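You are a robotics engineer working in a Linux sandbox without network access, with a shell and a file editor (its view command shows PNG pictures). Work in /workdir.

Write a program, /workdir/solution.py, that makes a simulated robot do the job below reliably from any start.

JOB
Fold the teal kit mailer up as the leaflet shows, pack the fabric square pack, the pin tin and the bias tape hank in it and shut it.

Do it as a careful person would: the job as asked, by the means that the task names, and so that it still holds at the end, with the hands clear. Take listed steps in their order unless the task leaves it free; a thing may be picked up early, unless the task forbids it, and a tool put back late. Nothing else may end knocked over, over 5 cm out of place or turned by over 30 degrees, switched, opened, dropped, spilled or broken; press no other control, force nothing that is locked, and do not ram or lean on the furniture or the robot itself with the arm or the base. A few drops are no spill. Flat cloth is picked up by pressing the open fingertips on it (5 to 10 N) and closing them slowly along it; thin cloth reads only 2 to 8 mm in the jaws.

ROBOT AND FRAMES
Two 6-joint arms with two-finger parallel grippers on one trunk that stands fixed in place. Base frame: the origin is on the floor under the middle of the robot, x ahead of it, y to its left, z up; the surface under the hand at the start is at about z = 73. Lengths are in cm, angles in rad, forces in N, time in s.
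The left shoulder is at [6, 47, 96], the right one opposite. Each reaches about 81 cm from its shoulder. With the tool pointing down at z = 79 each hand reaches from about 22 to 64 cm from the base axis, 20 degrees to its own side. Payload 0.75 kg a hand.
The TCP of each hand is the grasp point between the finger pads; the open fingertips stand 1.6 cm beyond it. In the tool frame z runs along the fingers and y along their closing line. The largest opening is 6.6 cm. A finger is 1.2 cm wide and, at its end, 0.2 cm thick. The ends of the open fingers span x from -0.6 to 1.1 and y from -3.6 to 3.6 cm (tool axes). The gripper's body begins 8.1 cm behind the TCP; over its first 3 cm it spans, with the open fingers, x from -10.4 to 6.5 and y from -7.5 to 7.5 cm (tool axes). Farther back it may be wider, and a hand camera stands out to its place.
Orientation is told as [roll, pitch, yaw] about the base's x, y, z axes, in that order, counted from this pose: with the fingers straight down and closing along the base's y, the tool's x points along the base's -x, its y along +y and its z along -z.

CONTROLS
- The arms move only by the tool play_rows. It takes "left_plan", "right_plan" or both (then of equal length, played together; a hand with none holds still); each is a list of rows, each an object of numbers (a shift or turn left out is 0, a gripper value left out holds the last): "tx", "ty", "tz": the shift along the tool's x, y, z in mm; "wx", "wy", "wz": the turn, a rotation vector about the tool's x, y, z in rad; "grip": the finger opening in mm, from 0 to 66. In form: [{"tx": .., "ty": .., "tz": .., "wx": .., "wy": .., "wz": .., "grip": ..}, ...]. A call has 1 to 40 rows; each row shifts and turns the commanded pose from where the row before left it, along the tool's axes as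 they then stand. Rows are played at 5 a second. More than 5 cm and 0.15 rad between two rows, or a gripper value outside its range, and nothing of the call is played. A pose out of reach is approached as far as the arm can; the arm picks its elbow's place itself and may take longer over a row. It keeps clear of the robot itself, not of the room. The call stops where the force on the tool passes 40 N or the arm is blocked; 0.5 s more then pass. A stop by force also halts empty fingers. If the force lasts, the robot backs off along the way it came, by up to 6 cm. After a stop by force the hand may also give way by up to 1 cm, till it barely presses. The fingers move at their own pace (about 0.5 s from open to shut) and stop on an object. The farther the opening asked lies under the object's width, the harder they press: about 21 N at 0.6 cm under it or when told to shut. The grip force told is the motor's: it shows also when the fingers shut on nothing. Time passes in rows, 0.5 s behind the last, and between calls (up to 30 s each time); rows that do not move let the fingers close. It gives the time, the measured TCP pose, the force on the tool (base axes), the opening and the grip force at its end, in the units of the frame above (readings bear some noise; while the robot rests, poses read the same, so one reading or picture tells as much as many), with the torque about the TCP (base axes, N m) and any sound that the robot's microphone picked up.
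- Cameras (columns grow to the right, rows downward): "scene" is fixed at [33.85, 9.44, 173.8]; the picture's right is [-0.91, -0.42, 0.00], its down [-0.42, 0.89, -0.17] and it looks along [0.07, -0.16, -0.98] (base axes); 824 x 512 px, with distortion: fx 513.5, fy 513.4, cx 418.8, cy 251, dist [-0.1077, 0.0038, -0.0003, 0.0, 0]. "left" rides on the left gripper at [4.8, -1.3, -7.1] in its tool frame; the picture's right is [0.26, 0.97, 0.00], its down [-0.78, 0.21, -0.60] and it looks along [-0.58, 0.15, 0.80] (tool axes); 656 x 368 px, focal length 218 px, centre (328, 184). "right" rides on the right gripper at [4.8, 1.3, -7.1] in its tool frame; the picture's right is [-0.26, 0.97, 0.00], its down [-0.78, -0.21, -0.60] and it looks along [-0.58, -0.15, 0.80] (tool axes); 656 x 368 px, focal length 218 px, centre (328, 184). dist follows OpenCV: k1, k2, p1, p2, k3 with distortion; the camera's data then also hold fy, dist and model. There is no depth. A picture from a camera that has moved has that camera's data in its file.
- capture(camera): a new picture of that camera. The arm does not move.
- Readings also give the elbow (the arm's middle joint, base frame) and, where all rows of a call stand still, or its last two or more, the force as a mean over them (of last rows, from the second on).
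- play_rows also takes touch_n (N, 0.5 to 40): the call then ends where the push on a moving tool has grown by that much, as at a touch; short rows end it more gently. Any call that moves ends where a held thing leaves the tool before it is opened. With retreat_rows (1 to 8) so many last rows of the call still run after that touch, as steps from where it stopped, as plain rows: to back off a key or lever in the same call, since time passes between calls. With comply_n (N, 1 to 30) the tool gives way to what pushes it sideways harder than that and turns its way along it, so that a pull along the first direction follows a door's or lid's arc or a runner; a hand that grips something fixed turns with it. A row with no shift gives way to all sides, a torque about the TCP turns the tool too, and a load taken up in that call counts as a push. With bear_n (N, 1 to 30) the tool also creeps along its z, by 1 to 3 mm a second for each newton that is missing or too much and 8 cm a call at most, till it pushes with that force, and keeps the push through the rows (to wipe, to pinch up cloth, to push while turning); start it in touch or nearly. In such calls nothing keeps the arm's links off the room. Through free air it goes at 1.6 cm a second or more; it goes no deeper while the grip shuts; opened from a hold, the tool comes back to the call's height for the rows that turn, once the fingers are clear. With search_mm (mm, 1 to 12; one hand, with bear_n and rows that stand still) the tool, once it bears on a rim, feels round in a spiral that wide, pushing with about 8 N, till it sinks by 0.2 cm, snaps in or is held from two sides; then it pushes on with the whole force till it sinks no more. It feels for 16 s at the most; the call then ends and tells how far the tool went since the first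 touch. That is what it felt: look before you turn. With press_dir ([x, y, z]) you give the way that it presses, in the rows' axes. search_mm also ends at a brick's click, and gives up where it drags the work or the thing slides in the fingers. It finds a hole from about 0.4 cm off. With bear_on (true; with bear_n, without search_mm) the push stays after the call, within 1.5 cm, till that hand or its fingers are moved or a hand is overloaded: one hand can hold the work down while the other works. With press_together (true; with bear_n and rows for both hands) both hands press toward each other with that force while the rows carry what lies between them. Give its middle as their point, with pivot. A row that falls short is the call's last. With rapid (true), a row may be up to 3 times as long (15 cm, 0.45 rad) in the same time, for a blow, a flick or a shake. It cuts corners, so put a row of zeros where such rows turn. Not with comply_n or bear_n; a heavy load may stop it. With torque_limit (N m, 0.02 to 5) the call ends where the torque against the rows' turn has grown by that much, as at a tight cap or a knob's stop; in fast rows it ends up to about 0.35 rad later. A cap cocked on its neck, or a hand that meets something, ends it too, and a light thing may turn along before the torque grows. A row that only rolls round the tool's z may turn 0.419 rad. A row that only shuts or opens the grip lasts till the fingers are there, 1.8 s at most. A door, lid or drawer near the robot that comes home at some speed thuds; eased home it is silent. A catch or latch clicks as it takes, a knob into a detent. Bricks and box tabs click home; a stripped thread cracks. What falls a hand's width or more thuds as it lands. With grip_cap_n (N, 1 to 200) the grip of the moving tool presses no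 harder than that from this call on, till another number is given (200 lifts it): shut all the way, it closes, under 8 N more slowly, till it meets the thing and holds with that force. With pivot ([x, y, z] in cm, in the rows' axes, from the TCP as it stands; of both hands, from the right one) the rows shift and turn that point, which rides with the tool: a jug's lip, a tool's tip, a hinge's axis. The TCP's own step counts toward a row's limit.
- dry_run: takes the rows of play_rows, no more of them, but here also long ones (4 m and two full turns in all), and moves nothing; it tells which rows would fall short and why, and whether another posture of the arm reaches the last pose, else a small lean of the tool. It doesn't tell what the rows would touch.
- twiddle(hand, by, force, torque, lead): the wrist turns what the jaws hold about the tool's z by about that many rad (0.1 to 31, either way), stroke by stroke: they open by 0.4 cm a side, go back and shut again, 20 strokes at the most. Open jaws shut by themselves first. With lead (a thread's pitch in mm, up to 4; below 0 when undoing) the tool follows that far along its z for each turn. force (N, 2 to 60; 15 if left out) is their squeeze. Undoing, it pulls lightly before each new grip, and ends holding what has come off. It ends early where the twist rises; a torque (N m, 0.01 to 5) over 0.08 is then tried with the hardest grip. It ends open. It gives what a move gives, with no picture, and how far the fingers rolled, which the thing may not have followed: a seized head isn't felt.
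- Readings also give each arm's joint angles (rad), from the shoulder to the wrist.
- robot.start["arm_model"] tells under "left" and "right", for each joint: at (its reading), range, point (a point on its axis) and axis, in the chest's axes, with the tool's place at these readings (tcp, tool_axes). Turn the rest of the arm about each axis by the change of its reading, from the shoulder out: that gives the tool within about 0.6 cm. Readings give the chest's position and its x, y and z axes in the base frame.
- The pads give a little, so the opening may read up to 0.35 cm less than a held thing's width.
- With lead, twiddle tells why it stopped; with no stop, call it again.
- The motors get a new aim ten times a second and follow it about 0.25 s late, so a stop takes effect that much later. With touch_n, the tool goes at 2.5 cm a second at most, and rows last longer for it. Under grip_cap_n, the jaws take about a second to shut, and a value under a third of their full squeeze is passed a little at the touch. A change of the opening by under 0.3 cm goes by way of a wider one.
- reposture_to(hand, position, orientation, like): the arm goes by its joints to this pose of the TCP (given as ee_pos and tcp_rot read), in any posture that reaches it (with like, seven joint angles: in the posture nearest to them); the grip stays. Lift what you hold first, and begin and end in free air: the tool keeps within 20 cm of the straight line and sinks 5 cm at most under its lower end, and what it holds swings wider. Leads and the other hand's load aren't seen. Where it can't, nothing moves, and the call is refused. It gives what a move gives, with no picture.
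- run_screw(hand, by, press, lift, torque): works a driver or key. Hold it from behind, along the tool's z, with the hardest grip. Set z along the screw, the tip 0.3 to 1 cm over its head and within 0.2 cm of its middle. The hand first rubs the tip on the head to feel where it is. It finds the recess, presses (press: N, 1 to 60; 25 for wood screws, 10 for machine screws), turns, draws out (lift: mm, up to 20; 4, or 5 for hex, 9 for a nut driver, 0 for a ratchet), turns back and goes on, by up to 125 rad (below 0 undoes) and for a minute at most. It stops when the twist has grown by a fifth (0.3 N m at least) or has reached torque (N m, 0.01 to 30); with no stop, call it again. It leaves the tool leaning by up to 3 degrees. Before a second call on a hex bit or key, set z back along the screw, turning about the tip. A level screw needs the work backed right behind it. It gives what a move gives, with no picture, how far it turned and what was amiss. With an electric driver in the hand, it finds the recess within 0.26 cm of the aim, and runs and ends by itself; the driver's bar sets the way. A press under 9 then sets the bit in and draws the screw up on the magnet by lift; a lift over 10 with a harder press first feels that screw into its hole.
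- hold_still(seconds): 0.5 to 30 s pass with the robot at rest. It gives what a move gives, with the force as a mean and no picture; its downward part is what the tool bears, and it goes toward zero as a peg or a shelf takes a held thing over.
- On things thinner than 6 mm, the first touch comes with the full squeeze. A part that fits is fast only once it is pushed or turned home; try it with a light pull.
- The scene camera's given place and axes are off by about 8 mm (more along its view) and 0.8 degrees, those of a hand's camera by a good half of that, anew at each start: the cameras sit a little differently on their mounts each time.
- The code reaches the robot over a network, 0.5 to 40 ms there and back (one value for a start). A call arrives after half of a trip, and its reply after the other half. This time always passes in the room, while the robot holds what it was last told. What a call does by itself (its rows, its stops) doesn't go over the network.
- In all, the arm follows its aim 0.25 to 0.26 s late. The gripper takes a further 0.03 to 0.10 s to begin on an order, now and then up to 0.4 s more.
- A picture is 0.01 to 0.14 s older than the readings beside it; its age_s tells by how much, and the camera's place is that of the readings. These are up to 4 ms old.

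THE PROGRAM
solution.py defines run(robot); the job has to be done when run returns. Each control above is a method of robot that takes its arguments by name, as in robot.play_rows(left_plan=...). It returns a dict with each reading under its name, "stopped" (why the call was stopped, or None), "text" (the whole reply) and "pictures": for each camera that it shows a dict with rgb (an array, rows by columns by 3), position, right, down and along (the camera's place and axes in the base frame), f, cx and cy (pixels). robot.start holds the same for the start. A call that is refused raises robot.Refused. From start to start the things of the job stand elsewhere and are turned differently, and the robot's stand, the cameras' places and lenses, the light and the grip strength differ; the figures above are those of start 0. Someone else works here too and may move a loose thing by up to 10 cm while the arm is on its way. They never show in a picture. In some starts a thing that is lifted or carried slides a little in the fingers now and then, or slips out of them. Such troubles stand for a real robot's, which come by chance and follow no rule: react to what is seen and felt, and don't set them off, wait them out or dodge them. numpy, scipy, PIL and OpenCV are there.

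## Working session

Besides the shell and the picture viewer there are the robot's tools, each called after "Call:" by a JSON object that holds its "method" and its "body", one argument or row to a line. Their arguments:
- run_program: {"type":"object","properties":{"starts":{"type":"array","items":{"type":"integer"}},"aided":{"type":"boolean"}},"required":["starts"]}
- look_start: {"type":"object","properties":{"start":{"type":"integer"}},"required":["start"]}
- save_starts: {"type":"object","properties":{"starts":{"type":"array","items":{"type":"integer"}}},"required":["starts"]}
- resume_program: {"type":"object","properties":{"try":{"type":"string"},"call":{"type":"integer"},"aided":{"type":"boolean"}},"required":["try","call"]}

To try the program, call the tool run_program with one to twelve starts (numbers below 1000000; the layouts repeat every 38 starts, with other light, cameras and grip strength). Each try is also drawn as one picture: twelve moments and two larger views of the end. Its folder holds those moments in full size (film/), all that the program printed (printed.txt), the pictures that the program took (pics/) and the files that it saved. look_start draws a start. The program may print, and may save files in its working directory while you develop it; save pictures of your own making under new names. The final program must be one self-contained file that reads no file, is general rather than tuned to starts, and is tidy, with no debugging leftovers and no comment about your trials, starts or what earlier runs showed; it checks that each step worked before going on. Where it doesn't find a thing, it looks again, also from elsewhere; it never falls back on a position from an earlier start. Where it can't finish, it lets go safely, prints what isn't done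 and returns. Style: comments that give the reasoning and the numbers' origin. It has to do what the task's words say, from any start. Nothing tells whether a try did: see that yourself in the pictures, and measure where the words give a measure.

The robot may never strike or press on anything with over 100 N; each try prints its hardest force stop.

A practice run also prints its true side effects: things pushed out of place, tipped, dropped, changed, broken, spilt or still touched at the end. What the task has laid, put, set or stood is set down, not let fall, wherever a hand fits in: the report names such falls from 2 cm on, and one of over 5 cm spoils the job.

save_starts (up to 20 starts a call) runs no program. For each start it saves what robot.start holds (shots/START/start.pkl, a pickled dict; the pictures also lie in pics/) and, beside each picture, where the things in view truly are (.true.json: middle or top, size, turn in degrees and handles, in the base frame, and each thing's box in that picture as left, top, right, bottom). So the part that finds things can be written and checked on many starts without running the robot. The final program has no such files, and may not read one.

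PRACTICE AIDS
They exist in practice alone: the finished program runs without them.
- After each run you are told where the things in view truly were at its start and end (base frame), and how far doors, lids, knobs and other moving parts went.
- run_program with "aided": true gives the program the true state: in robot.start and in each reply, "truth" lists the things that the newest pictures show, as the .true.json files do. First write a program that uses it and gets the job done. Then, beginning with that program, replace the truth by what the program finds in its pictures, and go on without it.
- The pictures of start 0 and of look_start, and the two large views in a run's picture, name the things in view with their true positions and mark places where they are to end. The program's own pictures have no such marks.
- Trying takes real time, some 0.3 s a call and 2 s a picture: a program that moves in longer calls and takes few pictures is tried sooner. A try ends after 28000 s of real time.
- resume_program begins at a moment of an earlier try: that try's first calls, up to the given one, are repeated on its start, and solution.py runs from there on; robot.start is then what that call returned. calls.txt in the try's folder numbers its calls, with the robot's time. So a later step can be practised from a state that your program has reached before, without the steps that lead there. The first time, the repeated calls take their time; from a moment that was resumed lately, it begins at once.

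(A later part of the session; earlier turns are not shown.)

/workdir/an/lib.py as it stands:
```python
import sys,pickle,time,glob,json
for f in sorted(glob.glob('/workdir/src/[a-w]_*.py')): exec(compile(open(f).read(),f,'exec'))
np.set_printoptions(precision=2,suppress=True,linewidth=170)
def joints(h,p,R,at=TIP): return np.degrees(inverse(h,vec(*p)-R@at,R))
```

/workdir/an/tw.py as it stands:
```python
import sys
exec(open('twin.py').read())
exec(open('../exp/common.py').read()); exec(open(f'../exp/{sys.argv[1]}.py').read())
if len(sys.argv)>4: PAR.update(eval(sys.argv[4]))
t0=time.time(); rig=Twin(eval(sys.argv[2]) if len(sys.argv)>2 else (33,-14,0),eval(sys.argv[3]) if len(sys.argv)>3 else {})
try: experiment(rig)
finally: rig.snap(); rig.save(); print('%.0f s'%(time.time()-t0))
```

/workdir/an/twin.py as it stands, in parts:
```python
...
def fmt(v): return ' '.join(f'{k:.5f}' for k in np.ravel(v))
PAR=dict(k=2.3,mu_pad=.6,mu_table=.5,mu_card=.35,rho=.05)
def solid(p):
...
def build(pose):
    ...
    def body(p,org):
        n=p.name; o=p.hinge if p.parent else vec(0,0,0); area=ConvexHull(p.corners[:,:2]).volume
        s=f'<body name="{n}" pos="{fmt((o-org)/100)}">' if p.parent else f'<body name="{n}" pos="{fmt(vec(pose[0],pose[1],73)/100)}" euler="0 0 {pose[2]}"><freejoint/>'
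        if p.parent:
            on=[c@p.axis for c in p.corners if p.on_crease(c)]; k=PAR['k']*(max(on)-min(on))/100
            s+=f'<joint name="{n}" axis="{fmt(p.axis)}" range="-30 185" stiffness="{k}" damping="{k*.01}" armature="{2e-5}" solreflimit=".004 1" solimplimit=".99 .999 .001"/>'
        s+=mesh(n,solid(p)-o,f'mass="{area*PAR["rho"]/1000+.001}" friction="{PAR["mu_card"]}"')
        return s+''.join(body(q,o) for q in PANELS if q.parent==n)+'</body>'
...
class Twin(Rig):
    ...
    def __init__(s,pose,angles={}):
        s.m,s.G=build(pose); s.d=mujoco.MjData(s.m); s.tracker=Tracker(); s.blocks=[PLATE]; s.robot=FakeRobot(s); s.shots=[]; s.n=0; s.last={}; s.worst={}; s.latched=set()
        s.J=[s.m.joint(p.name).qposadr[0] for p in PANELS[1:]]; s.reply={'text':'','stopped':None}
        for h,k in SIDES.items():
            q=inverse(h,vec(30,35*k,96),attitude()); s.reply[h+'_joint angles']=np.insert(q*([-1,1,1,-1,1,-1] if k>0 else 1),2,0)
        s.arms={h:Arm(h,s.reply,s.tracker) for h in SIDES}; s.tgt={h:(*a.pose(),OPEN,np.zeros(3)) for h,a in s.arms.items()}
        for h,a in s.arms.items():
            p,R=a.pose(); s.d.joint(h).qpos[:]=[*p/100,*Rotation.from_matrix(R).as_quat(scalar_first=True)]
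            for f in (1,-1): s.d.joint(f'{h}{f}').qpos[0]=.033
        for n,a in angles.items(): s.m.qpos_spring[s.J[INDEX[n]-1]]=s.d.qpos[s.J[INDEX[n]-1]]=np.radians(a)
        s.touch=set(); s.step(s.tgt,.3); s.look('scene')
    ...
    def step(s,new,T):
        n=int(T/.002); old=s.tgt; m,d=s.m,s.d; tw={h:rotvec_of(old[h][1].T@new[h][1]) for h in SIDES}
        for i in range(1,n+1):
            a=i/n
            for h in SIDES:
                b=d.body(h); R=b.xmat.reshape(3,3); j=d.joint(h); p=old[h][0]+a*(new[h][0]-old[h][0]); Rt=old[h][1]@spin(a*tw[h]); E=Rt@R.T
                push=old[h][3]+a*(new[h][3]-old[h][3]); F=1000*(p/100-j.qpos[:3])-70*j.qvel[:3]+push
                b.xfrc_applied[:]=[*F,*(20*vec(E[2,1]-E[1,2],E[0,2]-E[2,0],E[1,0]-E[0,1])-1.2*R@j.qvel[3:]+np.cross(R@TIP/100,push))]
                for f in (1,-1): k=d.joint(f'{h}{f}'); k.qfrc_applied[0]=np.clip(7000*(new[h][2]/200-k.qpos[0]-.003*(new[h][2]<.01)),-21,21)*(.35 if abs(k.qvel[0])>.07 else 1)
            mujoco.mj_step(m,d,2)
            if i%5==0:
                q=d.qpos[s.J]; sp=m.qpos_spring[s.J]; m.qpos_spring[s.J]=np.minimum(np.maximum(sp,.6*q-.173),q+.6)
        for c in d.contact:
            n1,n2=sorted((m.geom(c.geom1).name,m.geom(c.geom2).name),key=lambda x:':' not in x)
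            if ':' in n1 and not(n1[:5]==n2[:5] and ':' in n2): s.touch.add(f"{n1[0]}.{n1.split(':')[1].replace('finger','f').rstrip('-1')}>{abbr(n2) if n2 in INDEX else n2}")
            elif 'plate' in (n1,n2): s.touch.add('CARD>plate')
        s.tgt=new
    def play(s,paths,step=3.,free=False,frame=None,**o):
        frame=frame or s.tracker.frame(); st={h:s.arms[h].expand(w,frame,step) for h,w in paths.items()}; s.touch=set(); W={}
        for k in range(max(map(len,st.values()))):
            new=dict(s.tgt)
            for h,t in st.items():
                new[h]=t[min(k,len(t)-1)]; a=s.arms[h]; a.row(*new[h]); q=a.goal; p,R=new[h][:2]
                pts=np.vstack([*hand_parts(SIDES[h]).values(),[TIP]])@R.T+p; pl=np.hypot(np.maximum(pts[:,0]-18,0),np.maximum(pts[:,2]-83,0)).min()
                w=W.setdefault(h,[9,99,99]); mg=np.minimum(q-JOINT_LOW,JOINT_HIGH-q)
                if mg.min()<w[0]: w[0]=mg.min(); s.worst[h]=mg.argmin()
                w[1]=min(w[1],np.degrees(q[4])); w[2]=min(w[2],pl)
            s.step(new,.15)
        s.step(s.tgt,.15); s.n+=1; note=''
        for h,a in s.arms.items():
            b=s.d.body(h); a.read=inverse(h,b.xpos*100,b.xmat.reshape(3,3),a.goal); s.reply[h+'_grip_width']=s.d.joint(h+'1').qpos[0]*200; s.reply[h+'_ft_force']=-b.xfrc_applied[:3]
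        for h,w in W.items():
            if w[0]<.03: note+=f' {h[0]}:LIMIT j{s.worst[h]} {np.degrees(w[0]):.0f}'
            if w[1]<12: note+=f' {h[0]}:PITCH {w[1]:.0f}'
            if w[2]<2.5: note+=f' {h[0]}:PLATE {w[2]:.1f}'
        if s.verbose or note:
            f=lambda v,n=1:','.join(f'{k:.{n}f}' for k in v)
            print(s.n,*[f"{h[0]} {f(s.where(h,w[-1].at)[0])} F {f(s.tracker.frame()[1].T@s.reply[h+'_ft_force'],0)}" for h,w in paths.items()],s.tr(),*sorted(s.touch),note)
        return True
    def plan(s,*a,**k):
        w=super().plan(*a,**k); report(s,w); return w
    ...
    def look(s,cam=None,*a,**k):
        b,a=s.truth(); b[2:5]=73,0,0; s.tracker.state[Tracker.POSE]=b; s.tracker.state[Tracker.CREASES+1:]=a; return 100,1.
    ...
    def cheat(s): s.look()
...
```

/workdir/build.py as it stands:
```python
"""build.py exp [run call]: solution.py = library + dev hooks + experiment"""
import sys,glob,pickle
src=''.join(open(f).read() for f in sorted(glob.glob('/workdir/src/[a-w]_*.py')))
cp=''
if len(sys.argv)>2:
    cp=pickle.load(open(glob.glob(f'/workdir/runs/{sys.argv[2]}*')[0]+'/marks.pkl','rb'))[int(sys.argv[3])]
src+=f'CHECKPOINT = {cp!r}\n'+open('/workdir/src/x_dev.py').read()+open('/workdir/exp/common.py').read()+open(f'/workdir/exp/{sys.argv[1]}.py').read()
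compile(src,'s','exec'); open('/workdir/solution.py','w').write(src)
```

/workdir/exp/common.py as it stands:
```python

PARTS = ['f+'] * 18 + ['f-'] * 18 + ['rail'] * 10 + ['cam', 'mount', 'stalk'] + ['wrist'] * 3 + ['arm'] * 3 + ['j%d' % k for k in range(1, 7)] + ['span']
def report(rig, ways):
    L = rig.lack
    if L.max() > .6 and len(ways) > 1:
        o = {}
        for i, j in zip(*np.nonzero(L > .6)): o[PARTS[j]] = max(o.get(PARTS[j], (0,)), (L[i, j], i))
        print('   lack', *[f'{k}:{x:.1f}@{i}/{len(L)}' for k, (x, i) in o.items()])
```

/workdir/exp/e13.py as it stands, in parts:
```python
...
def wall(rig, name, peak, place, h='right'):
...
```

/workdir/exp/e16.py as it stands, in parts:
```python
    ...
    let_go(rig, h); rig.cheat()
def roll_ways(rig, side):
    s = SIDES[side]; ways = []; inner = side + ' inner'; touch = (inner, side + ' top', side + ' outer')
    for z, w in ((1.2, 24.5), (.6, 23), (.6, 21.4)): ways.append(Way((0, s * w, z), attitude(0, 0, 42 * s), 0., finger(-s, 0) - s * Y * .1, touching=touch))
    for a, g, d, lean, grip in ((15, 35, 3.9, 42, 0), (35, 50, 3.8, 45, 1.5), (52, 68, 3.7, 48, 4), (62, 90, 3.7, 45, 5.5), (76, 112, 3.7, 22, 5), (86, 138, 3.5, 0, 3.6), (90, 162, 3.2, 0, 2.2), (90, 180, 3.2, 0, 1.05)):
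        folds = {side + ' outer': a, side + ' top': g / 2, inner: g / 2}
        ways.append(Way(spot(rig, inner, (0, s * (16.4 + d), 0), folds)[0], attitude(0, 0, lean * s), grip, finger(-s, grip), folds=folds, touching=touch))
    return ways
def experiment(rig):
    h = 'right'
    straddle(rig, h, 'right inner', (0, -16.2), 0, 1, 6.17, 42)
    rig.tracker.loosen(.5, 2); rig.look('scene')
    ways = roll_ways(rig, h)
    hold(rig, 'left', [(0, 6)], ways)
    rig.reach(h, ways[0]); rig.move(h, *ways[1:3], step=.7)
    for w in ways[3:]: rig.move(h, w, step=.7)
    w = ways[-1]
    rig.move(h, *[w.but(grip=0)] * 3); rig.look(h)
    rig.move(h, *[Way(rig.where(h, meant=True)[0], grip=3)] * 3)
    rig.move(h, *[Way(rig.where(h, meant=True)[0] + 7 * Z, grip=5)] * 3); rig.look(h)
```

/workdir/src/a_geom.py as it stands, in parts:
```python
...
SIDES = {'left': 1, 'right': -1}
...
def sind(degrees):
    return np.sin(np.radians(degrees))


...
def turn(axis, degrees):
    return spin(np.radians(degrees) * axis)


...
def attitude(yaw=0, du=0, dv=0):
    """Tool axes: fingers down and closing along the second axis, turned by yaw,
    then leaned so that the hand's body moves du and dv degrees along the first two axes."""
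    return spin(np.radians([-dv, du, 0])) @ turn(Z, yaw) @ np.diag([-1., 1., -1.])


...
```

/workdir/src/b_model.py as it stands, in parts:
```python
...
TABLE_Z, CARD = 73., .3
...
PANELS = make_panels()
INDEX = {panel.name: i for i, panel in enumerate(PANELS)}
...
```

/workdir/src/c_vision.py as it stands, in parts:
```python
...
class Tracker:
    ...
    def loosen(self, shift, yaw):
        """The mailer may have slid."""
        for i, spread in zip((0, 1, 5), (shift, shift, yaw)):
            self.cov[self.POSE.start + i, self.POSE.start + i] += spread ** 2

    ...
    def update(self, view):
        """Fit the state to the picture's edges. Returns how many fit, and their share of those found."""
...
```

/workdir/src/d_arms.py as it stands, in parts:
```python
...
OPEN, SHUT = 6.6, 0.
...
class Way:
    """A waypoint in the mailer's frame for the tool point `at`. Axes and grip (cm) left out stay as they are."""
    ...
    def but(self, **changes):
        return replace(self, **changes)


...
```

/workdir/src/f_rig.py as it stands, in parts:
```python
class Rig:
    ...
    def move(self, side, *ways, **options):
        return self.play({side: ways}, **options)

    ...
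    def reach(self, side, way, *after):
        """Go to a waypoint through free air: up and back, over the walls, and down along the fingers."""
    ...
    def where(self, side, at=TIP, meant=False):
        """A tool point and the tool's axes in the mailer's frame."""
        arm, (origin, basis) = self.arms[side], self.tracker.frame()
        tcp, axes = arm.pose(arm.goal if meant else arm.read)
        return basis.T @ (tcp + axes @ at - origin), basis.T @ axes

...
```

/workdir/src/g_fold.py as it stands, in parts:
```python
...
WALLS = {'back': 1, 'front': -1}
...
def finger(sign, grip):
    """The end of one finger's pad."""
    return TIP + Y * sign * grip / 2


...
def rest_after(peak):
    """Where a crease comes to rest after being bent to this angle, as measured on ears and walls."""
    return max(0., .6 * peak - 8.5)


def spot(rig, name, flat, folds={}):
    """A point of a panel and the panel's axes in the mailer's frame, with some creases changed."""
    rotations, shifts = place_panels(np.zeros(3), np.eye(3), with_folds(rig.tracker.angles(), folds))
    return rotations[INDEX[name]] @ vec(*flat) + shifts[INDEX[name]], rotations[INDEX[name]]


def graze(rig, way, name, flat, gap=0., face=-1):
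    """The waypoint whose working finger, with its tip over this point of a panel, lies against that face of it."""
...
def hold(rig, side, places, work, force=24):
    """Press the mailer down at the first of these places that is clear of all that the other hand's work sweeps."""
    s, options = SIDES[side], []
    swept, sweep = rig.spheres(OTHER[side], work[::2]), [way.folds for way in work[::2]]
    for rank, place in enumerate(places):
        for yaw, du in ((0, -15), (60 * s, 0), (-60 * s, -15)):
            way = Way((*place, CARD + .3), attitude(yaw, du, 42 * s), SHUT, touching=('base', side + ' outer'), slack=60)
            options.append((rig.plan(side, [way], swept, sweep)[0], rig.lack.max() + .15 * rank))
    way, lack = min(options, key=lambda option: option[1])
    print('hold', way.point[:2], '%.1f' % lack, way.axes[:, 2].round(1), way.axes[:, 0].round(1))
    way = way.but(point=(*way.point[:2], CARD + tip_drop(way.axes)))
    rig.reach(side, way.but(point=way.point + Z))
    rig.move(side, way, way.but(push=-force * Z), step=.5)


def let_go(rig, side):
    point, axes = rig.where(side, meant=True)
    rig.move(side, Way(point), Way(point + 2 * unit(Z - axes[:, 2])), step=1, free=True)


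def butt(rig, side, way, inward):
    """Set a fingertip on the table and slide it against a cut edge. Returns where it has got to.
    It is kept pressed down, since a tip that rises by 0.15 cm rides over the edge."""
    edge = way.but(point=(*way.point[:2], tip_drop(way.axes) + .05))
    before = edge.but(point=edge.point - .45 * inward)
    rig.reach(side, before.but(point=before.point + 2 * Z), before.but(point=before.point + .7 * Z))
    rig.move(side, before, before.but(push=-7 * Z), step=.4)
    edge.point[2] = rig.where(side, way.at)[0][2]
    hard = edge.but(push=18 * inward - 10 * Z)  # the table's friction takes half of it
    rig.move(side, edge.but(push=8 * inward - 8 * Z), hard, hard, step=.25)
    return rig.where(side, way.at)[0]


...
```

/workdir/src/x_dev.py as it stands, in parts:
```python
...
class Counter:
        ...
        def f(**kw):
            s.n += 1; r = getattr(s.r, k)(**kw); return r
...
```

```bash
cd /workdir; python - <<'E'
s=open('src/g_fold.py').read()
s=s[:s.index('def butt(')]
s=s.replace("return max(0., .6 * peak - 8.5)","return max(0., .6 * (peak - 16.5))")
s+='''class Fold:
    """One hand's work on a panel whose crease lies on the table.

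    The hand takes the panel between its fingers and swings about the crease. That twist presses the rest
    of the blank onto the table, so no second hand is needed. Places in the plane across the crease are
    told by the panel's angle and the distance from the crease.
    """

    def __init__(self, rig, side, name, along, width, yaw, slant=0., held=None):
        self.rig, self.side, self.name, self.width = rig, side, name, width
        self.panel, self.held = PANELS[INDEX[name]], held or name
        self.pivot = self.panel.hinge + along * np.abs(self.panel.axis)
        self.upright = turn(self.panel.outward, slant) @ attitude(yaw)
        self.inner = -np.sign(self.upright[:, 1] @ self.panel.outward)  # which finger is on the inner face

    def way(self, angle, distance, hand, grip, press=0., opening=None):
        """The inner fingertip on the panel's inner face, the fingers parallel to a panel at the angle hand."""
        point = self.pivot + turn(self.panel.axis, angle) @ (distance * self.panel.outward + CARD / 2 * Z)
        return Way(point, turn(self.panel.axis, hand - 90) @ self.upright, grip,
                   finger(self.inner, grip if opening is None else opening), -press * Z,
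                   {self.name: angle}, (self.name, self.held))

    def lift(self, distance, peak):
        """Flat panel: one fingertip presses on it near the crease, the other closes on its cut edge,
        and the hand tilts. Friction lifts the edge."""
        rig, side, span = self.rig, self.side, self.width - distance
        level = 90 - np.degrees(CARD / span)  # both tips touch, one on the card and one on the table
        start = self.way(0, distance - .15, level, min(OPEN, span + .6))
        rig.reach(side, start.but(point=start.point + 2 * Z), start.but(point=start.point + .6 * Z))
        rig.move(side, start, start.but(push=-12 * Z), step=.4)
        rig.move(side, *[self.way(0, distance, level, SHUT, 12, span)] * 6, grip_cap_n=8)
        rig.move(side, *[self.way(angle, distance, level + angle, SHUT, 12, span)
                         for angle in (*np.linspace(0, peak, 9), rest_after(peak) + 5)])
        end = self.way(rest_after(peak), distance, level + rest_after(peak), OPEN)
        rig.move(side, end, end, end.but(point=end.point - 4 * end.axes[:, 2]), grip_cap_n=200, free=True)

    def bend(self, distance, hand, peak):
        """Panel ajar: fork it, shut the fingers, which brings it parallel to them, and swing it to the peak."""
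        rig, side, start = self.rig, self.side, self.rig.tracker.angle(self.name)

        def closing(angle):
            return self.way(angle, distance, hand, CARD + (self.width - distance) * sind(hand - angle), 5)

        first = closing(start)
        grip = min(OPEN, first.grip + 1.2)
        first = first.but(grip=grip, at=finger(self.inner, grip - .8), push=(0, 0, 0))
        rig.reach(side, first.but(point=first.point - 5 * first.axes[:, 2]))
        rig.move(side, first, step=1)
        shut = self.way(hand, distance, hand, SHUT, 7, CARD)
        rig.move(side, *map(closing, np.linspace(start, hand, 8)), shut, shut)
        rest = rest_after(peak - 7)
        rig.move(side, *[self.way(angle, distance, angle, SHUT, 7, CARD) for angle in np.linspace(hand, peak, 12)])
        rig.move(side, *[self.way(angle, distance, angle, SHUT, 3, CARD) for angle in np.linspace(peak, max(rest, hand), 9)])
        end = self.way(rest, distance, max(rest, hand), 3.5, opening=2.5)
        rig.move(side, end, end, end.but(point=end.point - 7 * end.axes[:, 2]), free=True)
'''
open('src/g_fold.py','w').write(s)
s=open('exp/e16.py').read()
s=s[s.index('def roll_ways'):s.index('def experiment')]
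s=s.replace("for z, w in ((1.2, 24.5), (.6, 23), (.6, 21.4))","for z, w in ((3.8, 22), (3.6, 19.5))").replace("((15, 35, 3.9, 42, 0), (35, 50, 3.8, 45, 1.5), (52, 68, 3.7, 48, 4), (62, 90, 3.7, 45, 5.5), (76, 112,","((10, 68, 3.7, 42, 0), (28, 76, 3.7, 45, 1.5), (46, 85, 3.7, 48, 4), (62, 97, 3.7, 42, 5.5), (76, 114,")
s+='''
def experiment(rig):
    h = 'right'; f = Fold(rig, h, 'right inner', 0, 5.97, 0)
    f.lift(0, 46); rig.cheat(); rig.tracker.loosen(.3, 1); rig.look(h)
    f.bend(3.3, 58, 130); rig.cheat(); rig.tracker.loosen(.5, 2); rig.look('scene')
    ways = roll_ways(rig, h)
    hold(rig, 'left', [(0, 6)], ways)
    rig.reach(h, ways[0]); rig.move(h, ways[1], step=.7)
    for w in ways[2:]: rig.move(h, w, step=.7)
    w = ways[-1]
    rig.move(h, *[w.but(grip=0)] * 3); rig.look(h)
    rig.move(h, *[Way(rig.where(h, meant=True)[0], grip=3)] * 3)
    rig.move(h, *[Way(rig.where(h, meant=True)[0] + 7 * Z, grip=5)] * 3); rig.look(h)
'''
open('exp/e16.py','w').write(s)
s=open('an/twin.py').read()
s=s.replace("s.touch=set(); W={}","s.touch=set(); W={}; s.cap.update({h:min(21,o['grip_cap_n']) for h in paths} if 'grip_cap_n' in o else {})").replace("s.latched=set()\n","s.latched=set(); s.cap=dict(left=21,right=21)\n").replace(",-21,21)",",-s.cap[h],21)")
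open('an/twin.py','w').write(s)
E
cd an; for m in .55 .9; do python tw.py e16 "(38,-12,-12)" "{'front':70}" "dict(mu_pad=$m)" > ../tmp/o$m.txt 2>&1 & done; wait; cat ../tmp/o.55.txt; tail -16 ../tmp/o.9.txt
```

```text
1 r 0.0,-16.3,0.9 F -0,0,-0 F=70 |38.0 -12.0 -0.0 y-12 t0|  
2 r 0.0,-16.3,0.3 F -0,0,12  r.f>RT r.f>table 
3 r -0.0,-16.9,0.3 F -0,-5,12  r.f>RI r.f>table 
4 r -0.0,-16.8,0.5 F -0,-5,14 RI=23  r.f>RI r.f>table 
5 r -0.0,-15.3,4.1 F 0,0,0 RI=16  r.f>RI r.f>RT 
6 r 0.0,-22.2,5.5 F -0,0,-0  
7 r -0.0,-19.7,1.6 F -0,-2,4  r.f>table 
8 r 0.0,-18.2,3.3 F 0,-2,10 RT=7 RI=40 |38.3 -10.9 -0.0 y-12 t0|  r.f>RI r.f>table 
9 r 0.0,-13.6,3.4 F 0,6,15 RT=31 RI=99 |38.1 -11.9 -0.0 y-12 t0|  r.f>RI 
10 r 0.0,-18.0,3.8 F 0,-3,9 RT=5 RI=59  r.f>RI 
11 r 0.0,-20.8,9.4 F -0,-0,0 RT=10 RI=49  
hold [0. 6.] 0.0 [-0.  -0.7 -0.7] [-0.5 -0.6  0.6]
12 l 0.0,6.0,1.7 F -0,-0,-0  
13 l -0.0,6.0,0.6 F -0,-0,23  l.f>B 
14 r 0.0,-22.0,3.8 F -0,0,-0  l.f>B 
15 r 0.0,-19.5,3.6 F -0,0,-0  l.f>B 
16 r -0.0,-17.1,5.3 F -0,-1,-1 RT=22 RI=60  l.f>B r.f>RI 
17 r -0.0,-14.6,7.4 F -0,-1,-0 RT=29 RI=66  l.f>B r.f>RI 
18 r -0.0,-11.7,8.3 F -0,-2,-0 RT=39 RI=73  l.f>B r.f>RI 
19 r -0.0,-8.8,8.1 F -0,-2,2 RT=53 RI=79  l.f>B r.f>RI 
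20 r -0.0,-6.9,6.5 F -0,-2,1 RT=60  l.f>B r.f>RI 
21 r 0.0,-6.4,4.5 F -0,0,-0 RT=26 RI=49  l.f>B 
22 r -0.0,-7.4,3.6 F 0,-0,-0  l.f>B 
23 r 0.0,-8.4,3.3 F 0,-0,-0  l.f>B 
24 r 0.0,-8.4,3.3 F 0,-0,-0  l.f>B 
25 r 0.0,-8.9,3.3 F 0,-0,-0  l.f>B 
26 r 0.0,-8.9,10.3 F 0,-0,0  l.f>B 
24 s
12 l 0.0,6.0,1.7 F -0,-0,-0  
13 l -0.0,6.0,0.6 F -0,-0,23  l.f>B 
14 r 0.0,-22.0,3.8 F -0,0,-0  l.f>B 
15 r 0.0,-19.5,3.6 F -0,0,-0  l.f>B 
16 r 0.0,-17.1,5.3 F -0,-1,-1 RT=20 RI=61  l.f>B r.f>RI 
17 r 0.0,-14.6,7.4 F 0,-1,-1 RT=27 RI=68  l.f>B r.f>RI 
18 r 0.0,-11.6,8.5 F 0,-1,1 RT=35 RI=78  l.f>B r.f>RI 
19 r 0.0,-8.8,8.1 F 0,-2,2 RT=49 RI=83  l.f>B r.f>RI 
20 r -0.0,-7.0,6.4 F 0,-3,1 RT=58  l.f>B r.f>RI 
21 r 0.0,-6.4,4.5 F -0,0,-0 RT=25 RI=54  l.f>B 
22 r -0.0,-7.4,3.6 F -0,-0,-0  l.f>B 
23 r -0.0,-8.4,3.3 F -0,-0,-0  l.f>B 
24 r -0.0,-8.4,3.3 F 0,-0,-0  l.f>B 
25 r 0.0,-8.9,3.3 F 0,-0,-0  l.f>B 
26 r 0.0,-8.9,10.3 F 0,-0,0  l.f>B 
24 s
```

```bash
cd /workdir/an; for m in .55 .9; do python tw.py e16 "(38,-12,-12)" "{'front':70,'right front ear':88}" "dict(mu_pad=$m)" > ../tmp/o$m.txt 2>&1 & done; wait; tail -13 ../tmp/o.55.txt; tail -13 ../tmp/o.9.txt
```

```text
15 r 0.0,-19.5,3.6 F -0,0,-0  l.f>B 
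16 r -0.0,-17.1,5.4 F -0,-1,0 RO=6 RT=19 RI=58  l.f>B r.f>RI 
17 r -0.0,-14.6,7.4 F -0,-1,-0 RO=24 RT=23  l.f>B r.f>RI 
18 r -0.0,-11.6,8.4 F 0,-1,0 RO=35 RT=29 RI=67  l.f>B r.f>RI 
19 r -0.0,-9.9,8.9 F 0,-13,10 RO=40 RT=46 RI=58  l.f>B r.f>RI 
20 r -0.0,-7.9,7.9 F -0,-12,16 RFE=92 RO=52 RT=61 RI=55  l.f>B r.f>RI 
21 r -0.0,-7.2,6.8 F -0,-7,23 RFE=111 RO=68 RT=56  l.f>B r.f>RI 
22 r -0.0,-8.2,6.8 F -0,-7,31 RFE=107  l.f>B r.f>RI 
23 r -0.0,-8.9,6.8 F -0,-5,35 RFE=102 RT=54 RI=59  l.f>B r.f>RI 
24 r -0.0,-8.8,6.8 F -0,-4,35 RFE=95 RO=65 RT=50 RI=63  l.f>B r.f>RI 
25 r 0.0,-9.3,6.8 F -0,-3,35 RFE=102  l.f>B r.f>RI 
26 r 0.0,-9.0,10.3 F 0,0,0 RFE=88 RO=31 RT=27 RI=50  l.f>B r.f>RI 
24 s
15 r 0.0,-19.5,3.6 F -0,0,-0  l.f>B 
16 r -0.0,-17.1,5.4 F -0,-1,0 RO=5 RT=19 RI=60  l.f>B r.f>RI 
17 r -0.0,-14.6,7.4 F -0,-1,-0 RO=23 RT=23  l.f>B r.f>RI 
18 r -0.0,-11.6,8.4 F 0,-1,0 RO=35 RT=28 RI=68  l.f>B r.f>RI 
19 r -0.0,-9.8,8.9 F 0,-12,10 RO=39 RT=51 RI=63  l.f>B r.f>RI 
20 r -0.0,-7.9,7.9 F -0,-12,16 RFE=94 RO=51 RT=58 RI=58  l.f>B r.f>RI 
21 r -0.0,-7.2,6.8 F -0,-8,23 RFE=112 RO=68 RT=54  l.f>B r.f>RI 
22 r -0.0,-8.3,6.8 F -0,-8,32 RFE=102 RT=58 RI=53  l.f>B r.f>RI 
23 r -0.0,-9.3,6.8 F -0,-9,35 RO=70 RT=61 RI=49  l.f>B r.f>RI 
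24 r -0.0,-9.2,6.9 F -0,-8,36 RFE=108 RO=74 RI=47  l.f>B r.f>RI 
25 r -0.0,-9.5,6.8 F -0,-5,35 RFE=99 RO=68 RT=52 RI=60  l.f>B r.f>RI 
26 r 0.0,-9.0,10.3 F 0,0,0 RFE=88 RO=34 RT=29 RI=53  l.f>B r.f>RI 
23 s
```

```bash
cd /workdir; python - <<'E'
s=open('exp/e16.py').read()
s='''def roll_ways(rig, side):
    s = SIDES[side]; touch = (side + ' inner', side + ' top', side + ' outer')
    return [Way((0, s * w, z), attitude(0, 0, lean * s), grip, finger(-s, grip), touching=touch,
                folds={side + ' outer': a, side + ' top': g / 2, side + ' inner': g / 2})
            for w, z, lean, grip, a, g in ((22, 3.8, 42, 0, 0, 58), (19.5, 3.6, 42, 0, 0, 58), (17, 5.3, 45, 1.5, 6, 76), (14, 7, 52, 6.2, 22, 88), (10.8, 7.3, 52, 6.2, 35, 108),
              (9, 7.4, 52, 4.3, 60, 100), (6.6, 6.7, 30, 4.4, 78, 107), (6.2, 4.6, 0, 3.4, 88, 134), (7.4, 3.8, 0, 2.1, 90, 160), (8.4, 3.6, 0, 1.05, 90, 180))]
'''+s[s.index('def experiment'):]
open('exp/e16.py','w').write(s)
E
cd an; for m in .55 .9; do python tw.py e16 "(38,-12,-12)" "{'front':70,'right front ear':88}" "dict(mu_pad=$m)" > ../tmp/o$m.txt 2>&1 & done; wait; tail -13 ../tmp/o.55.txt; tail -13 ../tmp/o.9.txt
```

```text
15 r 0.0,-19.5,3.6 F -0,0,-0  l.f>B 
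16 r -0.0,-17.1,5.3 F -0,-1,0 RO=5 RT=19 RI=59  l.f>B r.f>RI 
17 r -0.0,-14.2,7.0 F 0,-1,0 RO=20 RT=28 RI=66  l.f>B r.f>RI 
18 r -0.0,-11.0,7.4 F 0,-2,1 RO=38 RT=36 RI=72  l.f>B r.f>RI 
19 r -0.0,-9.4,7.6 F -0,-4,2 RO=57 RT=33  l.f>B r.f>RI r.f>RO 
20 r -0.0,-6.9,6.9 F -0,-3,2 RO=75 RT=37  l.f>B r.f>RI r.f>RO 
21 r -0.0,-6.4,5.1 F -0,-2,5 RO=86 RT=51 RI=79  l.f>B r.f>RI r.f>RO 
22 r -0.0,-7.5,4.6 F -0,-1,8 RT=62 RI=90  l.f>B r.f>RI r.f>RO 
23 r -0.0,-8.4,4.5 F -0,0,9 RT=59 RI=111  l.f>B r.f>RI r.f>RO 
24 r 0.0,-8.4,4.5 F 0,-1,9 RT=52 RI=122  l.f>B r.f>RI r.f>RO 
25 r -0.0,-8.7,4.0 F 0,3,4 RT=59 RI=94  l.f>B r.f>RI 
26 r -0.0,-8.9,10.6 F -0,0,0 RO=44 RT=28 RI=64  l.f>B r.f>RI 
24 s
15 r 0.0,-19.5,3.6 F -0,0,-0  l.f>B 
16 r -0.0,-17.1,5.3 F -0,-1,0 RO=4 RT=19 RI=61  l.f>B r.f>RI 
17 r -0.0,-14.1,7.0 F 0,-1,0 RO=19 RT=27 RI=67  l.f>B r.f>RI 
18 r -0.0,-11.0,7.4 F 0,-2,1 RO=36 RT=35 RI=74  l.f>B r.f>RI 
19 r -0.0,-9.5,7.7 F -0,-5,3 RO=57 RT=29  l.f>B r.f>RI r.f>RO 
20 r -0.0,-6.8,6.9 F -0,-2,2 RO=75 RT=35  l.f>B r.f>RI r.f>RO 
21 r -0.0,-6.4,5.2 F -0,-2,6 RO=87 RT=49 RI=80  l.f>B r.f>RI r.f>RO 
22 r -0.0,-7.5,4.7 F -0,-1,9 RT=61 RI=90  l.f>B r.f>RI r.f>RO 
23 r -0.0,-8.4,4.7 F -0,0,11 RT=58 RI=109  l.f>B r.f>RI r.f>RO 
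24 r -0.0,-8.4,4.6 F 0,-1,10 RT=52 RI=122  l.f>B r.f>RI r.f>RO 
25 r -0.0,-8.8,4.1 F -0,2,5 RT=60 RI=93  l.f>B r.f>RI 
26 r -0.0,-8.9,10.6 F -0,0,0 RO=44 RT=27 RI=63  l.f>B r.f>RI 
24 s
```

```bash
cd /workdir; cat >> src/g_fold.py <<'E'


def ear_ways(rig, side, wall, peak):
    """A shut fingertip goes behind an ear, takes it round toward its wall, and lets it come back."""
    s, k, ear = SIDES[side], WALLS[wall], f'{side} {wall} ear'
    start, rest, flat = rig.tracker.angle(ear), rest_after(peak), (k * 8.8, s * 12.5)
    steps = [(start, 1.)] + [(angle, 0.) for angle in np.linspace(start, peak, 2 + int((peak - start) / 14))]
    steps += [((peak + rest) / 2, 0.), (rest, .3), (rest, 1.)]
    ways = []
    for angle, gap in steps:
        if wall == 'back':  # from the side, under the lid's wing, then from in front of the lid
            du, dv = np.interp(angle, (0, 60, 150), (12, 0, -25)), np.interp(angle, (60, 150), (45, 12))
        else:
            du, dv = np.interp(angle, (0, 150), (-8, 8)), np.interp(angle, (0, 90, 150), (10, 25, 10))
        ways.append(Way(Z, attitude(-90 * s, du, s * dv), SHUT, folds={ear: angle}, touching=(ear,)))
    for _ in range(2):
        ways = rig.plan(side, [graze(rig, way, ear, flat, gap) for way, (_, gap) in zip(ways, steps)])
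    ways = [graze(rig, way, ear, flat, gap) for way, (_, gap) in zip(ways, steps)]
    first, last = ways[0], ways[-1]
    return [first.but(point=first.point - 4 * first.axes[:, 2]), *ways, last.but(point=last.point - 4 * last.axes[:, 2])]
E
python - <<'E'
s=open('/workdir/src/g_fold.py').read()
s=s.replace("((0, -15), (60 * s, 0), (-60 * s, -15))","((0, -15), (60 * s, 0), (-60 * s, -15), (-150 * s, 0))")
open('/workdir/src/g_fold.py','w').write(s)
s=open('/workdir/exp/e16.py').read()
s=s.replace("    h = 'right'; f =","""    h = 'right'
    ways = ear_ways(rig, h, 'front', 165); hold(rig, 'left', [(0, 5)], ways); rig.reach(h, ways[0])
    for i in range(1, len(ways), 4): rig.move(h, *ways[i:i + 4], step=1)
    rig.cheat(); let_go(rig, 'left'); rig.reach('left', Way((0, 22, 18), attitude(), OPEN)); rig.tracker.loosen(.5, 2); rig.look('scene')
    f =""")
open('/workdir/exp/e16.py','w').write(s)
E
cd an; python tw.py e16 "(38,-12,-12)" "{'front':70}" "dict(mu_pad=.6)" | head -16; cd ..; python build.py e16 046 63
```

```text
hold [0. 5.] 0.0 [ 0.  -0.7 -0.7] [ 0.9  0.4 -0.3]
1 l 0.0,5.0,1.6 F -0,-0,-0 F=70 |38.0 -12.0 -0.0 y-12 t0|  
2 l -0.0,5.0,0.5 F -0,-0,24  l.f>B 
3 r -10.2,-12.9,5.7 F -0,0,-0  l.f>B 
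4 r -7.2,-13.2,3.0 F -1,-1,1 F=77 RFE=14  l.f>B r.f>RFE  r:PLATE 0.6
5 r -3.7,-10.4,4.2 F -1,-2,-1 RFE=77  l.f>B r.f>RFE 
6 r -4.1,-7.3,4.2 F 0,-4,1 F=69 RFE=130  l.f>B r.f>RFE 
7 r -3.5,-10.0,4.3 F 0,-0,-0 RFE=83  l.f>B r.f>RFE 
8 r -3.4,-12.4,7.9 F 0,-0,0 RFE=80  l.f>B 
9 l -0.0,5.7,2.4 F 0,0,0  l.f>B 
10 l 0.0,22.0,18.0 F -0,-0,-0  
11 r 0.0,-16.3,0.9 F -0,0,-0  
12 r 0.0,-16.3,0.3 F -0,0,12  r.f>RT r.f>table 
13 r -0.0,-16.9,0.3 F -0,-5,12  r.f>RI 
14 r 0.1,-16.8,0.5 F 1,-5,14 RI=22  r.f>RFE r.f>RI r.rail>RFE 
15 r 0.0,-15.3,4.1 F -0,0,0 RI=15 |38.0 -11.7 -0.0 y-12 t0|  r.f>RI 
```

```bash
cd /workdir; cat > exp/e16.py <<'E'
def roll_ways(rig, side):
    s = SIDES[side]; touch = (side + ' inner', side + ' top', side + ' outer')
    return [Way((0, s * w, z), attitude(0, 0, lean * s), grip, finger(-s, grip), touching=touch,
                folds={side + ' outer': a, side + ' top': g / 2, side + ' inner': g / 2})
            for w, z, lean, grip, a, g in ((24, 1, 44, 0, 0, 15), (22.3, .45, 44, 0, 0, 15), (21.4, .5, 44, 0, 0, 20), (19, 2, 44, 0, 0, 58), (17, 4.6, 45, 1.5, 6, 76), (14, 6.8, 52, 6.2, 22, 88), (10.8, 7.3, 52, 6.2, 35, 108),
              (9, 7.4, 52, 4.3, 60, 100), (6.6, 6.7, 30, 4.4, 78, 107), (6.2, 4.6, 0, 3.4, 88, 134), (7.4, 3.8, 0, 2.1, 90, 160), (8.4, 3.6, 0, 1.05, 90, 180))]
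def experiment(rig):
    h = 'right'
    f = Fold(rig, h, 'right inner', 0, 5.97, 0)
    f.lift(0, 46); rig.cheat(); rig.tracker.loosen(.3, 1); rig.look('scene')
    ways = ear_ways(rig, h, 'front', 170); hold(rig, 'left', [(0, 5)], ways); rig.reach(h, ways[0])
    for i in range(1, len(ways), 4): rig.move(h, *ways[i:i + 4], step=1)
    rig.cheat()
    ways = roll_ways(rig, h)
    rig.reach(h, ways[0]); rig.move(h, *ways[1:3], step=.7)
    for w in ways[3:]: rig.move(h, w, step=.7)
    w = ways[-1]
    rig.move(h, *[w.but(grip=0)] * 3); rig.look(h)
    rig.move(h, *[w.but(grip=0, push=-12 * Z)] * 3); rig.look(h)
    rig.move(h, *[Way(rig.where(h, meant=True)[0], grip=3)] * 3)
    rig.move(h, *[Way(rig.where(h, meant=True)[0] + 7 * Z, grip=5)] * 3); rig.look(h)
E
cd an; python tw.py e16 "(38,-12,-12)" "{'front':70}" "dict(mu_pad=.6)" | tail -22; cd ..; python build.py e16 046 63
```

```text
8 r -10.2,-12.9,5.7 F -0,0,-0  l.f>B 
9 r -7.3,-13.2,3.0 F -1,-1,1 F=77 RFE=14  l.f>B r.f>RFE  r:PLATE 0.6
10 r -3.8,-10.7,4.2 F -1,-2,-1 RFE=73  l.f>B r.f>RFE 
11 r -3.9,-7.6,4.3 F 0,-4,1 F=70 RFE=125  l.f>B r.f>RFE 
12 r -3.8,-7.4,4.2 F 1,-2,1 F=67  l.f>B r.f>RFE 
13 r -3.3,-12.2,8.0 F 0,-0,0 F=70 RFE=82  l.f>B r.f>RFE 
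14 r -0.0,-24.0,1.1 F 0,0,-0  l.f>B 
15 r -0.0,-21.5,0.5 F 0,-1,0 RI=19  l.f>B r.f>RI 
16 r -0.0,-19.1,2.0 F -0,-1,0 RO=9 RT=11 RI=27  l.f>B r.f>RI 
17 r -0.0,-17.1,4.6 F -0,-1,-0 RO=23  l.f>B r.f>RI 
18 r -0.0,-14.3,7.0 F -0,-3,2 RO=46 RT=16  l.f>B r.f>RI 
19 r -0.0,-11.1,7.7 F -0,-3,4 RO=62 RT=38 RI=35  l.f>B r.f>RI 
20 r -0.0,-9.3,7.8 F -0,-2,4 RO=75 RT=44  l.f>B r.f>RI 
21 r -0.0,-6.9,7.2 F -0,-3,5 RFE=98 RO=92 RT=48  l.f>B r.f>RI 
22 r -0.0,-6.3,5.2 F -0,-1,6 RFE=90 RO=87 RT=68 RI=58  l.f>B r.f>RI r.f>RO 
23 r -0.0,-7.5,5.0 F -0,-1,12 RT=66 RI=82  l.f>B r.f>RI r.f>RO 
24 r -0.0,-8.4,4.8 F -0,-0,12 RT=60 RI=107  l.f>B r.f>RI r.f>RO 
25 r -0.0,-8.5,4.8 F -0,-1,12 RT=53 RI=121  l.f>B r.f>RI r.f>RO 
26 r -0.0,-8.5,4.8 F -0,-1,23  l.f>B r.f>RI r.f>RO 
27 r -0.0,-8.4,3.6 F 0,5,-0 RT=59 RI=94  l.f>B r.f>RI 
28 r -0.0,-8.9,10.6 F -0,0,0 RFE=82 RO=45 RT=32 RI=63  l.f>B r.f>RI 
35 s
```

Call:
{"method": "resume_program", "body": {
  "try": "046_start12",
  "call": 63,
  "aided": true
}}

```text
start 12: the program ran to its end; ended at 144 s after 13 calls; force stops 1, the hardest at 41 N; side effects: kit box front is still touched; kit box right front ear is still touched; picture: runs/047_start12/film.png
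truly, at the start (base frame, cm): teal kit mailer middle [38.2, -12.3, 73.1], turned -102.0 degrees; fabric square pack middle [55.6, 26.0, 74.2], turned 121.0 degrees; teal kit mailer inside top [38.6, -12.4, 73.3], turned -102.0 degrees; pin tin middle [48.5, 22.8, 74.2], turned 112.0 degrees; bias tape hank middle [42.2, 18.7, 74.2], turned 120.0 degrees; teal kit mailer front wall middle [29.6, -10.5, 73.1], turned to 0.0 degrees (shut 90.0, open 0.0); notions tray middle [49.0, 22.6, 73.6], turned 117.0 degrees; teal kit mailer left front ear middle [32.1, 0.7, 73.1], turned to -0.0 degrees (shut 90.0, open 0.0); teal kit mailer left outer wall middle [40.8, -0.1, 73.1], turned to -0.0 degrees (shut 90.0, open 0.0); teal kit mailer right front ear middle [27.3, -21.7, 73.1], turned to -0.0 degrees (shut 90.0, open 0.0); teal kit mailer left inner wall middle [42.3, 6.6, 73.1], turned to 0.0 degrees (shut 90.0, open 0.0); teal kit mailer back wall middle [46.8, -14.2, 73.1], turned to -0.0 degrees (shut 90.0, open 0.0); teal kit mailer right outer wall middle [35.5, -24.6, 73.1], turned to -0.0 degrees (shut 90.0, open 0.0); teal kit mailer left wall top middle [41.6, 3.3, 73.1], turned to 0.0 degrees (shut 90.0, open 0.0); teal kit mailer left back ear middle [49.1, -2.9, 73.1], turned to 0.0 degrees (shut 90.0, open 0.0); teal kit mailer right wall top middle [34.8, -28.0, 73.1], turned to 0.0 degrees (shut 90.0, open 0.0)
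truly, at the end (base frame, cm): teal kit mailer middle [39.8, -10.7, 73.1], turned -98.0 degrees; fabric square pack middle [55.9, 26.5, 74.2], turned 120.0 degrees; teal kit mailer inside top [40.2, -10.8, 73.3], turned -98.0 degrees; pin tin middle [48.7, 23.4, 74.2], turned 111.0 degrees; bias tape hank middle [42.3, 19.5, 74.2], turned 119.0 degrees; teal kit mailer right front ear middle [33.8, -21.4, 75.9], turned to 1.7 degrees (shut 90.0, open 0.0); teal kit mailer left outer wall middle [41.6, 1.7, 73.2], turned to 0.6 degrees (shut 90.0, open 0.0); teal kit mailer right outer wall middle [38.0, -23.1, 73.2], turned to 0.2 degrees (shut 90.0, open 0.0); teal kit mailer left front ear middle [36.7, 1.3, 76.1], turned to -9.3 degrees (shut 90.0, open 0.0); teal kit mailer front wall middle [35.4, -10.1, 76.0], turned to 112.5 degrees (shut 90.0, open 0.0); teal kit mailer right wall top middle [37.5, -26.5, 73.2], turned to 1.2 degrees (shut 90.0, open 0.0); teal kit mailer left wall top middle [42.1, 5.1, 73.2], turned to -0.1 degrees (shut 90.0, open 0.0); teal kit mailer left back ear middle [50.1, -0.6, 73.2], turned to 0.9 degrees (shut 90.0, open 0.0); teal kit mailer back wall middle [48.5, -12.0, 73.2], turned to -0.0 degrees (shut 90.0, open 0.0); teal kit mailer right inner wall middle [37.0, -29.8, 74.1], turned to 14.8 degrees (shut 90.0, open 0.0); teal kit mailer left inner wall middle [42.6, 8.5, 73.2], turned to -0.1 degrees (shut 90.0, open 0.0)
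truly, parts that move: teal kit mailer front wall turns from 90 (shut) to 0 (open) degrees: 0 at the start, 0 to 134 on the way, 112.5 at the end; teal kit mailer left front ear turns from 90 (shut) to 0 (open) degrees: -0 at the start, -20.5 to -0 on the way, -9.3 at the end; teal kit mailer left outer wall turns from 90 (shut) to 0 (open) degrees: -0 at the start, -0 to 1.4 on the way, 0.6 at the end; teal kit mailer right front ear turns from 90 (shut) to 0 (open) degrees: -0 at the start, -0.1 to 12.1 on the way, 1.7 at the end; teal kit mailer left inner wall turns from 90 (shut) to 0 (open) degrees: 0 at the start, -0.1 to 0 on the way, -0.1 at the end; teal kit mailer back wall turns from 90 (shut) to 0 (open) degrees: -0 at the start, -0 to 0.1 on the way, -0 at the end; teal kit mailer right outer wall turns from 90 (shut) to 0 (open) degrees: -0 at the start, -3.2 to 0.3 on the way, 0.2 at the end; teal kit mailer left wall top turns from 90 (shut) to 0 (open) degrees: 0 at the start, -0.1 to 0 on the way, -0.1 at the end
64 r -0.2,-16.2,0.8 e -0.2,0.1,-0.1 F 1,1,4 g6.61 |38.2 -11.6 0.1 y-13 t0| F=70 
65 r -0.3,-16.3,0.5 e -0.3,-0.0,0.2 F -5,-5,30 g6.57 
66 r -0.2,-16.7,0.5 e -0.2,-0.3,0.2 F -7,-9,30 g6.13 |38.2 -11.8 0.1 y-13 t0| 
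67 r -0.2,-16.4,0.5 e -0.2,-0.0,0.2 F -1,-0,17 g5.83 RI=23 
68 r 0.0,-15.3,4.3 e 0.0,0.1,0.1 F -1,-1,-6 g6.60 |38.4 -11.6 0.1 y-13 t0| RI=15 
69 look s 301 0.98 [ 38.3 -11.3 -12.5] F=71 RI=15 / |38.4 -11.6 0.1 y-13 t0| RI=15 F=70 
hold [0. 5.] 0.0 [-0.  -0.7 -0.7] [ 0.9  0.4 -0.3]
70 l 0.4,5.1,1.9 e 0.4,0.1,0.3 F -10,7,4 g0.00 
71 l 0.2,5.0,0.5 e 0.2,0.0,-0.1 F 9,-5,27 g0.00 
72 r -10.2,-13.0,5.7 e -0.0,0.0,-0.1 F 1,2,3 g0.01 
73 r -7.2,-13.1,2.8 e -0.0,0.0,-0.2 F 3,7,-4 g0.01 RFE=7 F=84 
74 r -4.1,-10.9,3.8 e -0.5,-0.4,-0.4 F -10,-10,6 g0.01 RFE=12 RO=-3 LFE=-9 F=112 RT=2 
75 r -3.2,-9.3,3.9 e 0.6,-2.1,-0.3 F -11,-31,17 g0.01 |39.1 -11.2 0.2 y-10 t1| RFE=10 F=116 LFE=-20 
76 r -3.1,-9.1,3.7 e -0.0,0.0,0.0 F 4,6,-2 g0.01 stopped in row 3 (right hand): the force on the tool passed its limit at 41 N (the readings are from after the stop); the commanded pose is now the me |39.8 -10.7 0.0 y-8 t0| RFE=2 RO=0 LFE=-9 F=112 
UNFINISHED short
```

```bash
cd /workdir; python - <<'E'
s=open('/workdir/src/g_fold.py').read()
s=s[:s.index('def ear_ways')]+'''def ear_ways(rig, side, wall, peak):
    """A shut fingertip goes behind an ear, takes it round toward its wall, and lets it come back.
    The wall's crease is as soft as the ear's, so the tip pushes low down, where it hardly bends the wall."""
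    s, k, ear = SIDES[side], WALLS[wall], f'{side} {wall} ear'
    start, rest, flat = rig.tracker.angle(ear), rest_after(peak), (k * 7.3, s * 13.1)
    steps = [(start, 1.)] + [(angle, 0.) for angle in np.linspace(start, peak, 2 + int((peak - start) / 14))]
    steps += [((peak + rest) / 2, 0.), (rest, .3), (rest, 1.)]
    ways = []
    for angle, gap in steps:
        du, dv = k * np.interp(angle, (0, 60, 150), (12, 0, -22)), np.interp(angle, (70, 160), (45, 15))
        point, axes = spot(rig, ear, (*flat, -.25 - gap), {ear: angle})
        ways.append(Way(point, attitude(-90 * s, du, s * dv), SHUT, folds={ear: angle}, touching=(ear,) * (angle < 45)))
    ways = rig.plan(side, ways)
    ways = [graze(rig, way, ear, flat, gap) for way, (_, gap) in zip(ways, steps)]
    first, last = ways[0], ways[-1]
    return [first.but(point=first.point - 4 * first.axes[:, 2]), *ways, last.but(point=last.point - 4 * last.axes[:, 2])]
'''
open('/workdir/src/g_fold.py','w').write(s)
s=open('/workdir/exp/e16.py').read()
s=s.replace("""    f = Fold(rig, h, 'right inner', 0, 5.97, 0)
    f.lift(0, 46); rig.cheat(); rig.tracker.loosen(.3, 1); rig.look('scene')
""","").replace("hold(rig, 'left', [(0, 5)], ways); rig.reach","hasattr(rig, 'm') and hold(rig, 'left', [(0, 5)], ways); rig.reach").replace("4): rig.move(h, *ways[i:i + 4]","2): rig.move(h, *ways[i:i + 2]").replace("'front', 170","'front', 175")
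open('/workdir/exp/e16.py','w').write(s)
s=open('/workdir/an/twin.py').read()
s=s.replace("k=PAR['k']*(max(on)-min(on))/100","k=PAR['k']/100").replace("PAR=dict(k=2.3","PAR=dict(k=13")
open('/workdir/an/twin.py','w').write(s)
E
cd an; python tw.py e16 "(38,-12,-12)" "{'front':70,'right inner':15}" | head -16; cd ..; python build.py e16 047 71
```

```text
1 sTraceback (most recent call last):
  File "/workdir/an/tw.py", line 6, in <module>
    try: experiment(rig)
         ~~~~~~~~~~^^^^^
  File "<string>", line 9, in experiment
  File "/workdir/src/g_fold.py", line 136, in ear_ways
    ways.append(Way(point, attitude(-90 * s, du, s * dv), SHUT, folds={ear: angle}, touching=(ear,) * (angle < 45)))
                                                                                             ~~~~~~~^~~~~~~~~~~~~~
TypeError: can't multiply sequence by non-int of type 'numpy.bool'
```

```bash
cd /workdir; sed -i 's/touching=(ear,) \* (angle < 45)/touching=(ear,) if angle < 45 else ()/' src/g_fold.py; cd an; python tw.py e16 "(38,-12,-12)" "{'front':70,'right inner':15}" | head -16; cd ..; python build.py e16 047 71
```

```text
hold [0. 5.] 0.0 [ 0.  -0.7 -0.7] [ 0.9  0.4 -0.3]
1 l 0.0,5.0,1.6 F -0,-0,-0 F=69 RI=14 |38.0 -12.0 -0.0 y-12 t0|  
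2 l -0.0,5.0,0.5 F -0,-0,24  l.f>B 
   lack rail:2.0@16/17
3 r -9.6,-16.0,4.7 F 0,-4,13  l.f>B r.rail>plate  r:PLATE 0.0
4 r -9.2,-15.0,5.8 F -8,-18,49  l.f>B r.rail>plate  r:LIMIT j5 -24 r:PLATE 0.0
5 r -5.4,-13.1,2.0 F 0,0,-0  l.f>B r.rail>plate  r:LIMIT j5 -24 r:PLATE 0.2
6 r -3.5,-12.0,2.7 F 0,0,0  l.f>B  r:LIMIT j5 -10
7 r -2.5,-10.3,3.1 F 0,0,0  l.f>B 
8 r -2.4,-8.3,3.1 F 0,0,0  l.f>B 
9 r -3.1,-6.5,2.9 F -0,0,-0  l.f>B 
10 r -4.7,-5.2,2.3 F -0,0,-0  l.f>B 
11 r -3.2,-6.5,2.8 F 0,-0,0  l.f>B 
12 r -2.3,-10.2,3.2 F 0,-0,0  l.f>B 
13 r -1.7,-12.6,6.3 F 0,-0,0  l.f>B 
14 r 0.0,-24.0,1.1 F -0,0,-0  l.f>B 
```

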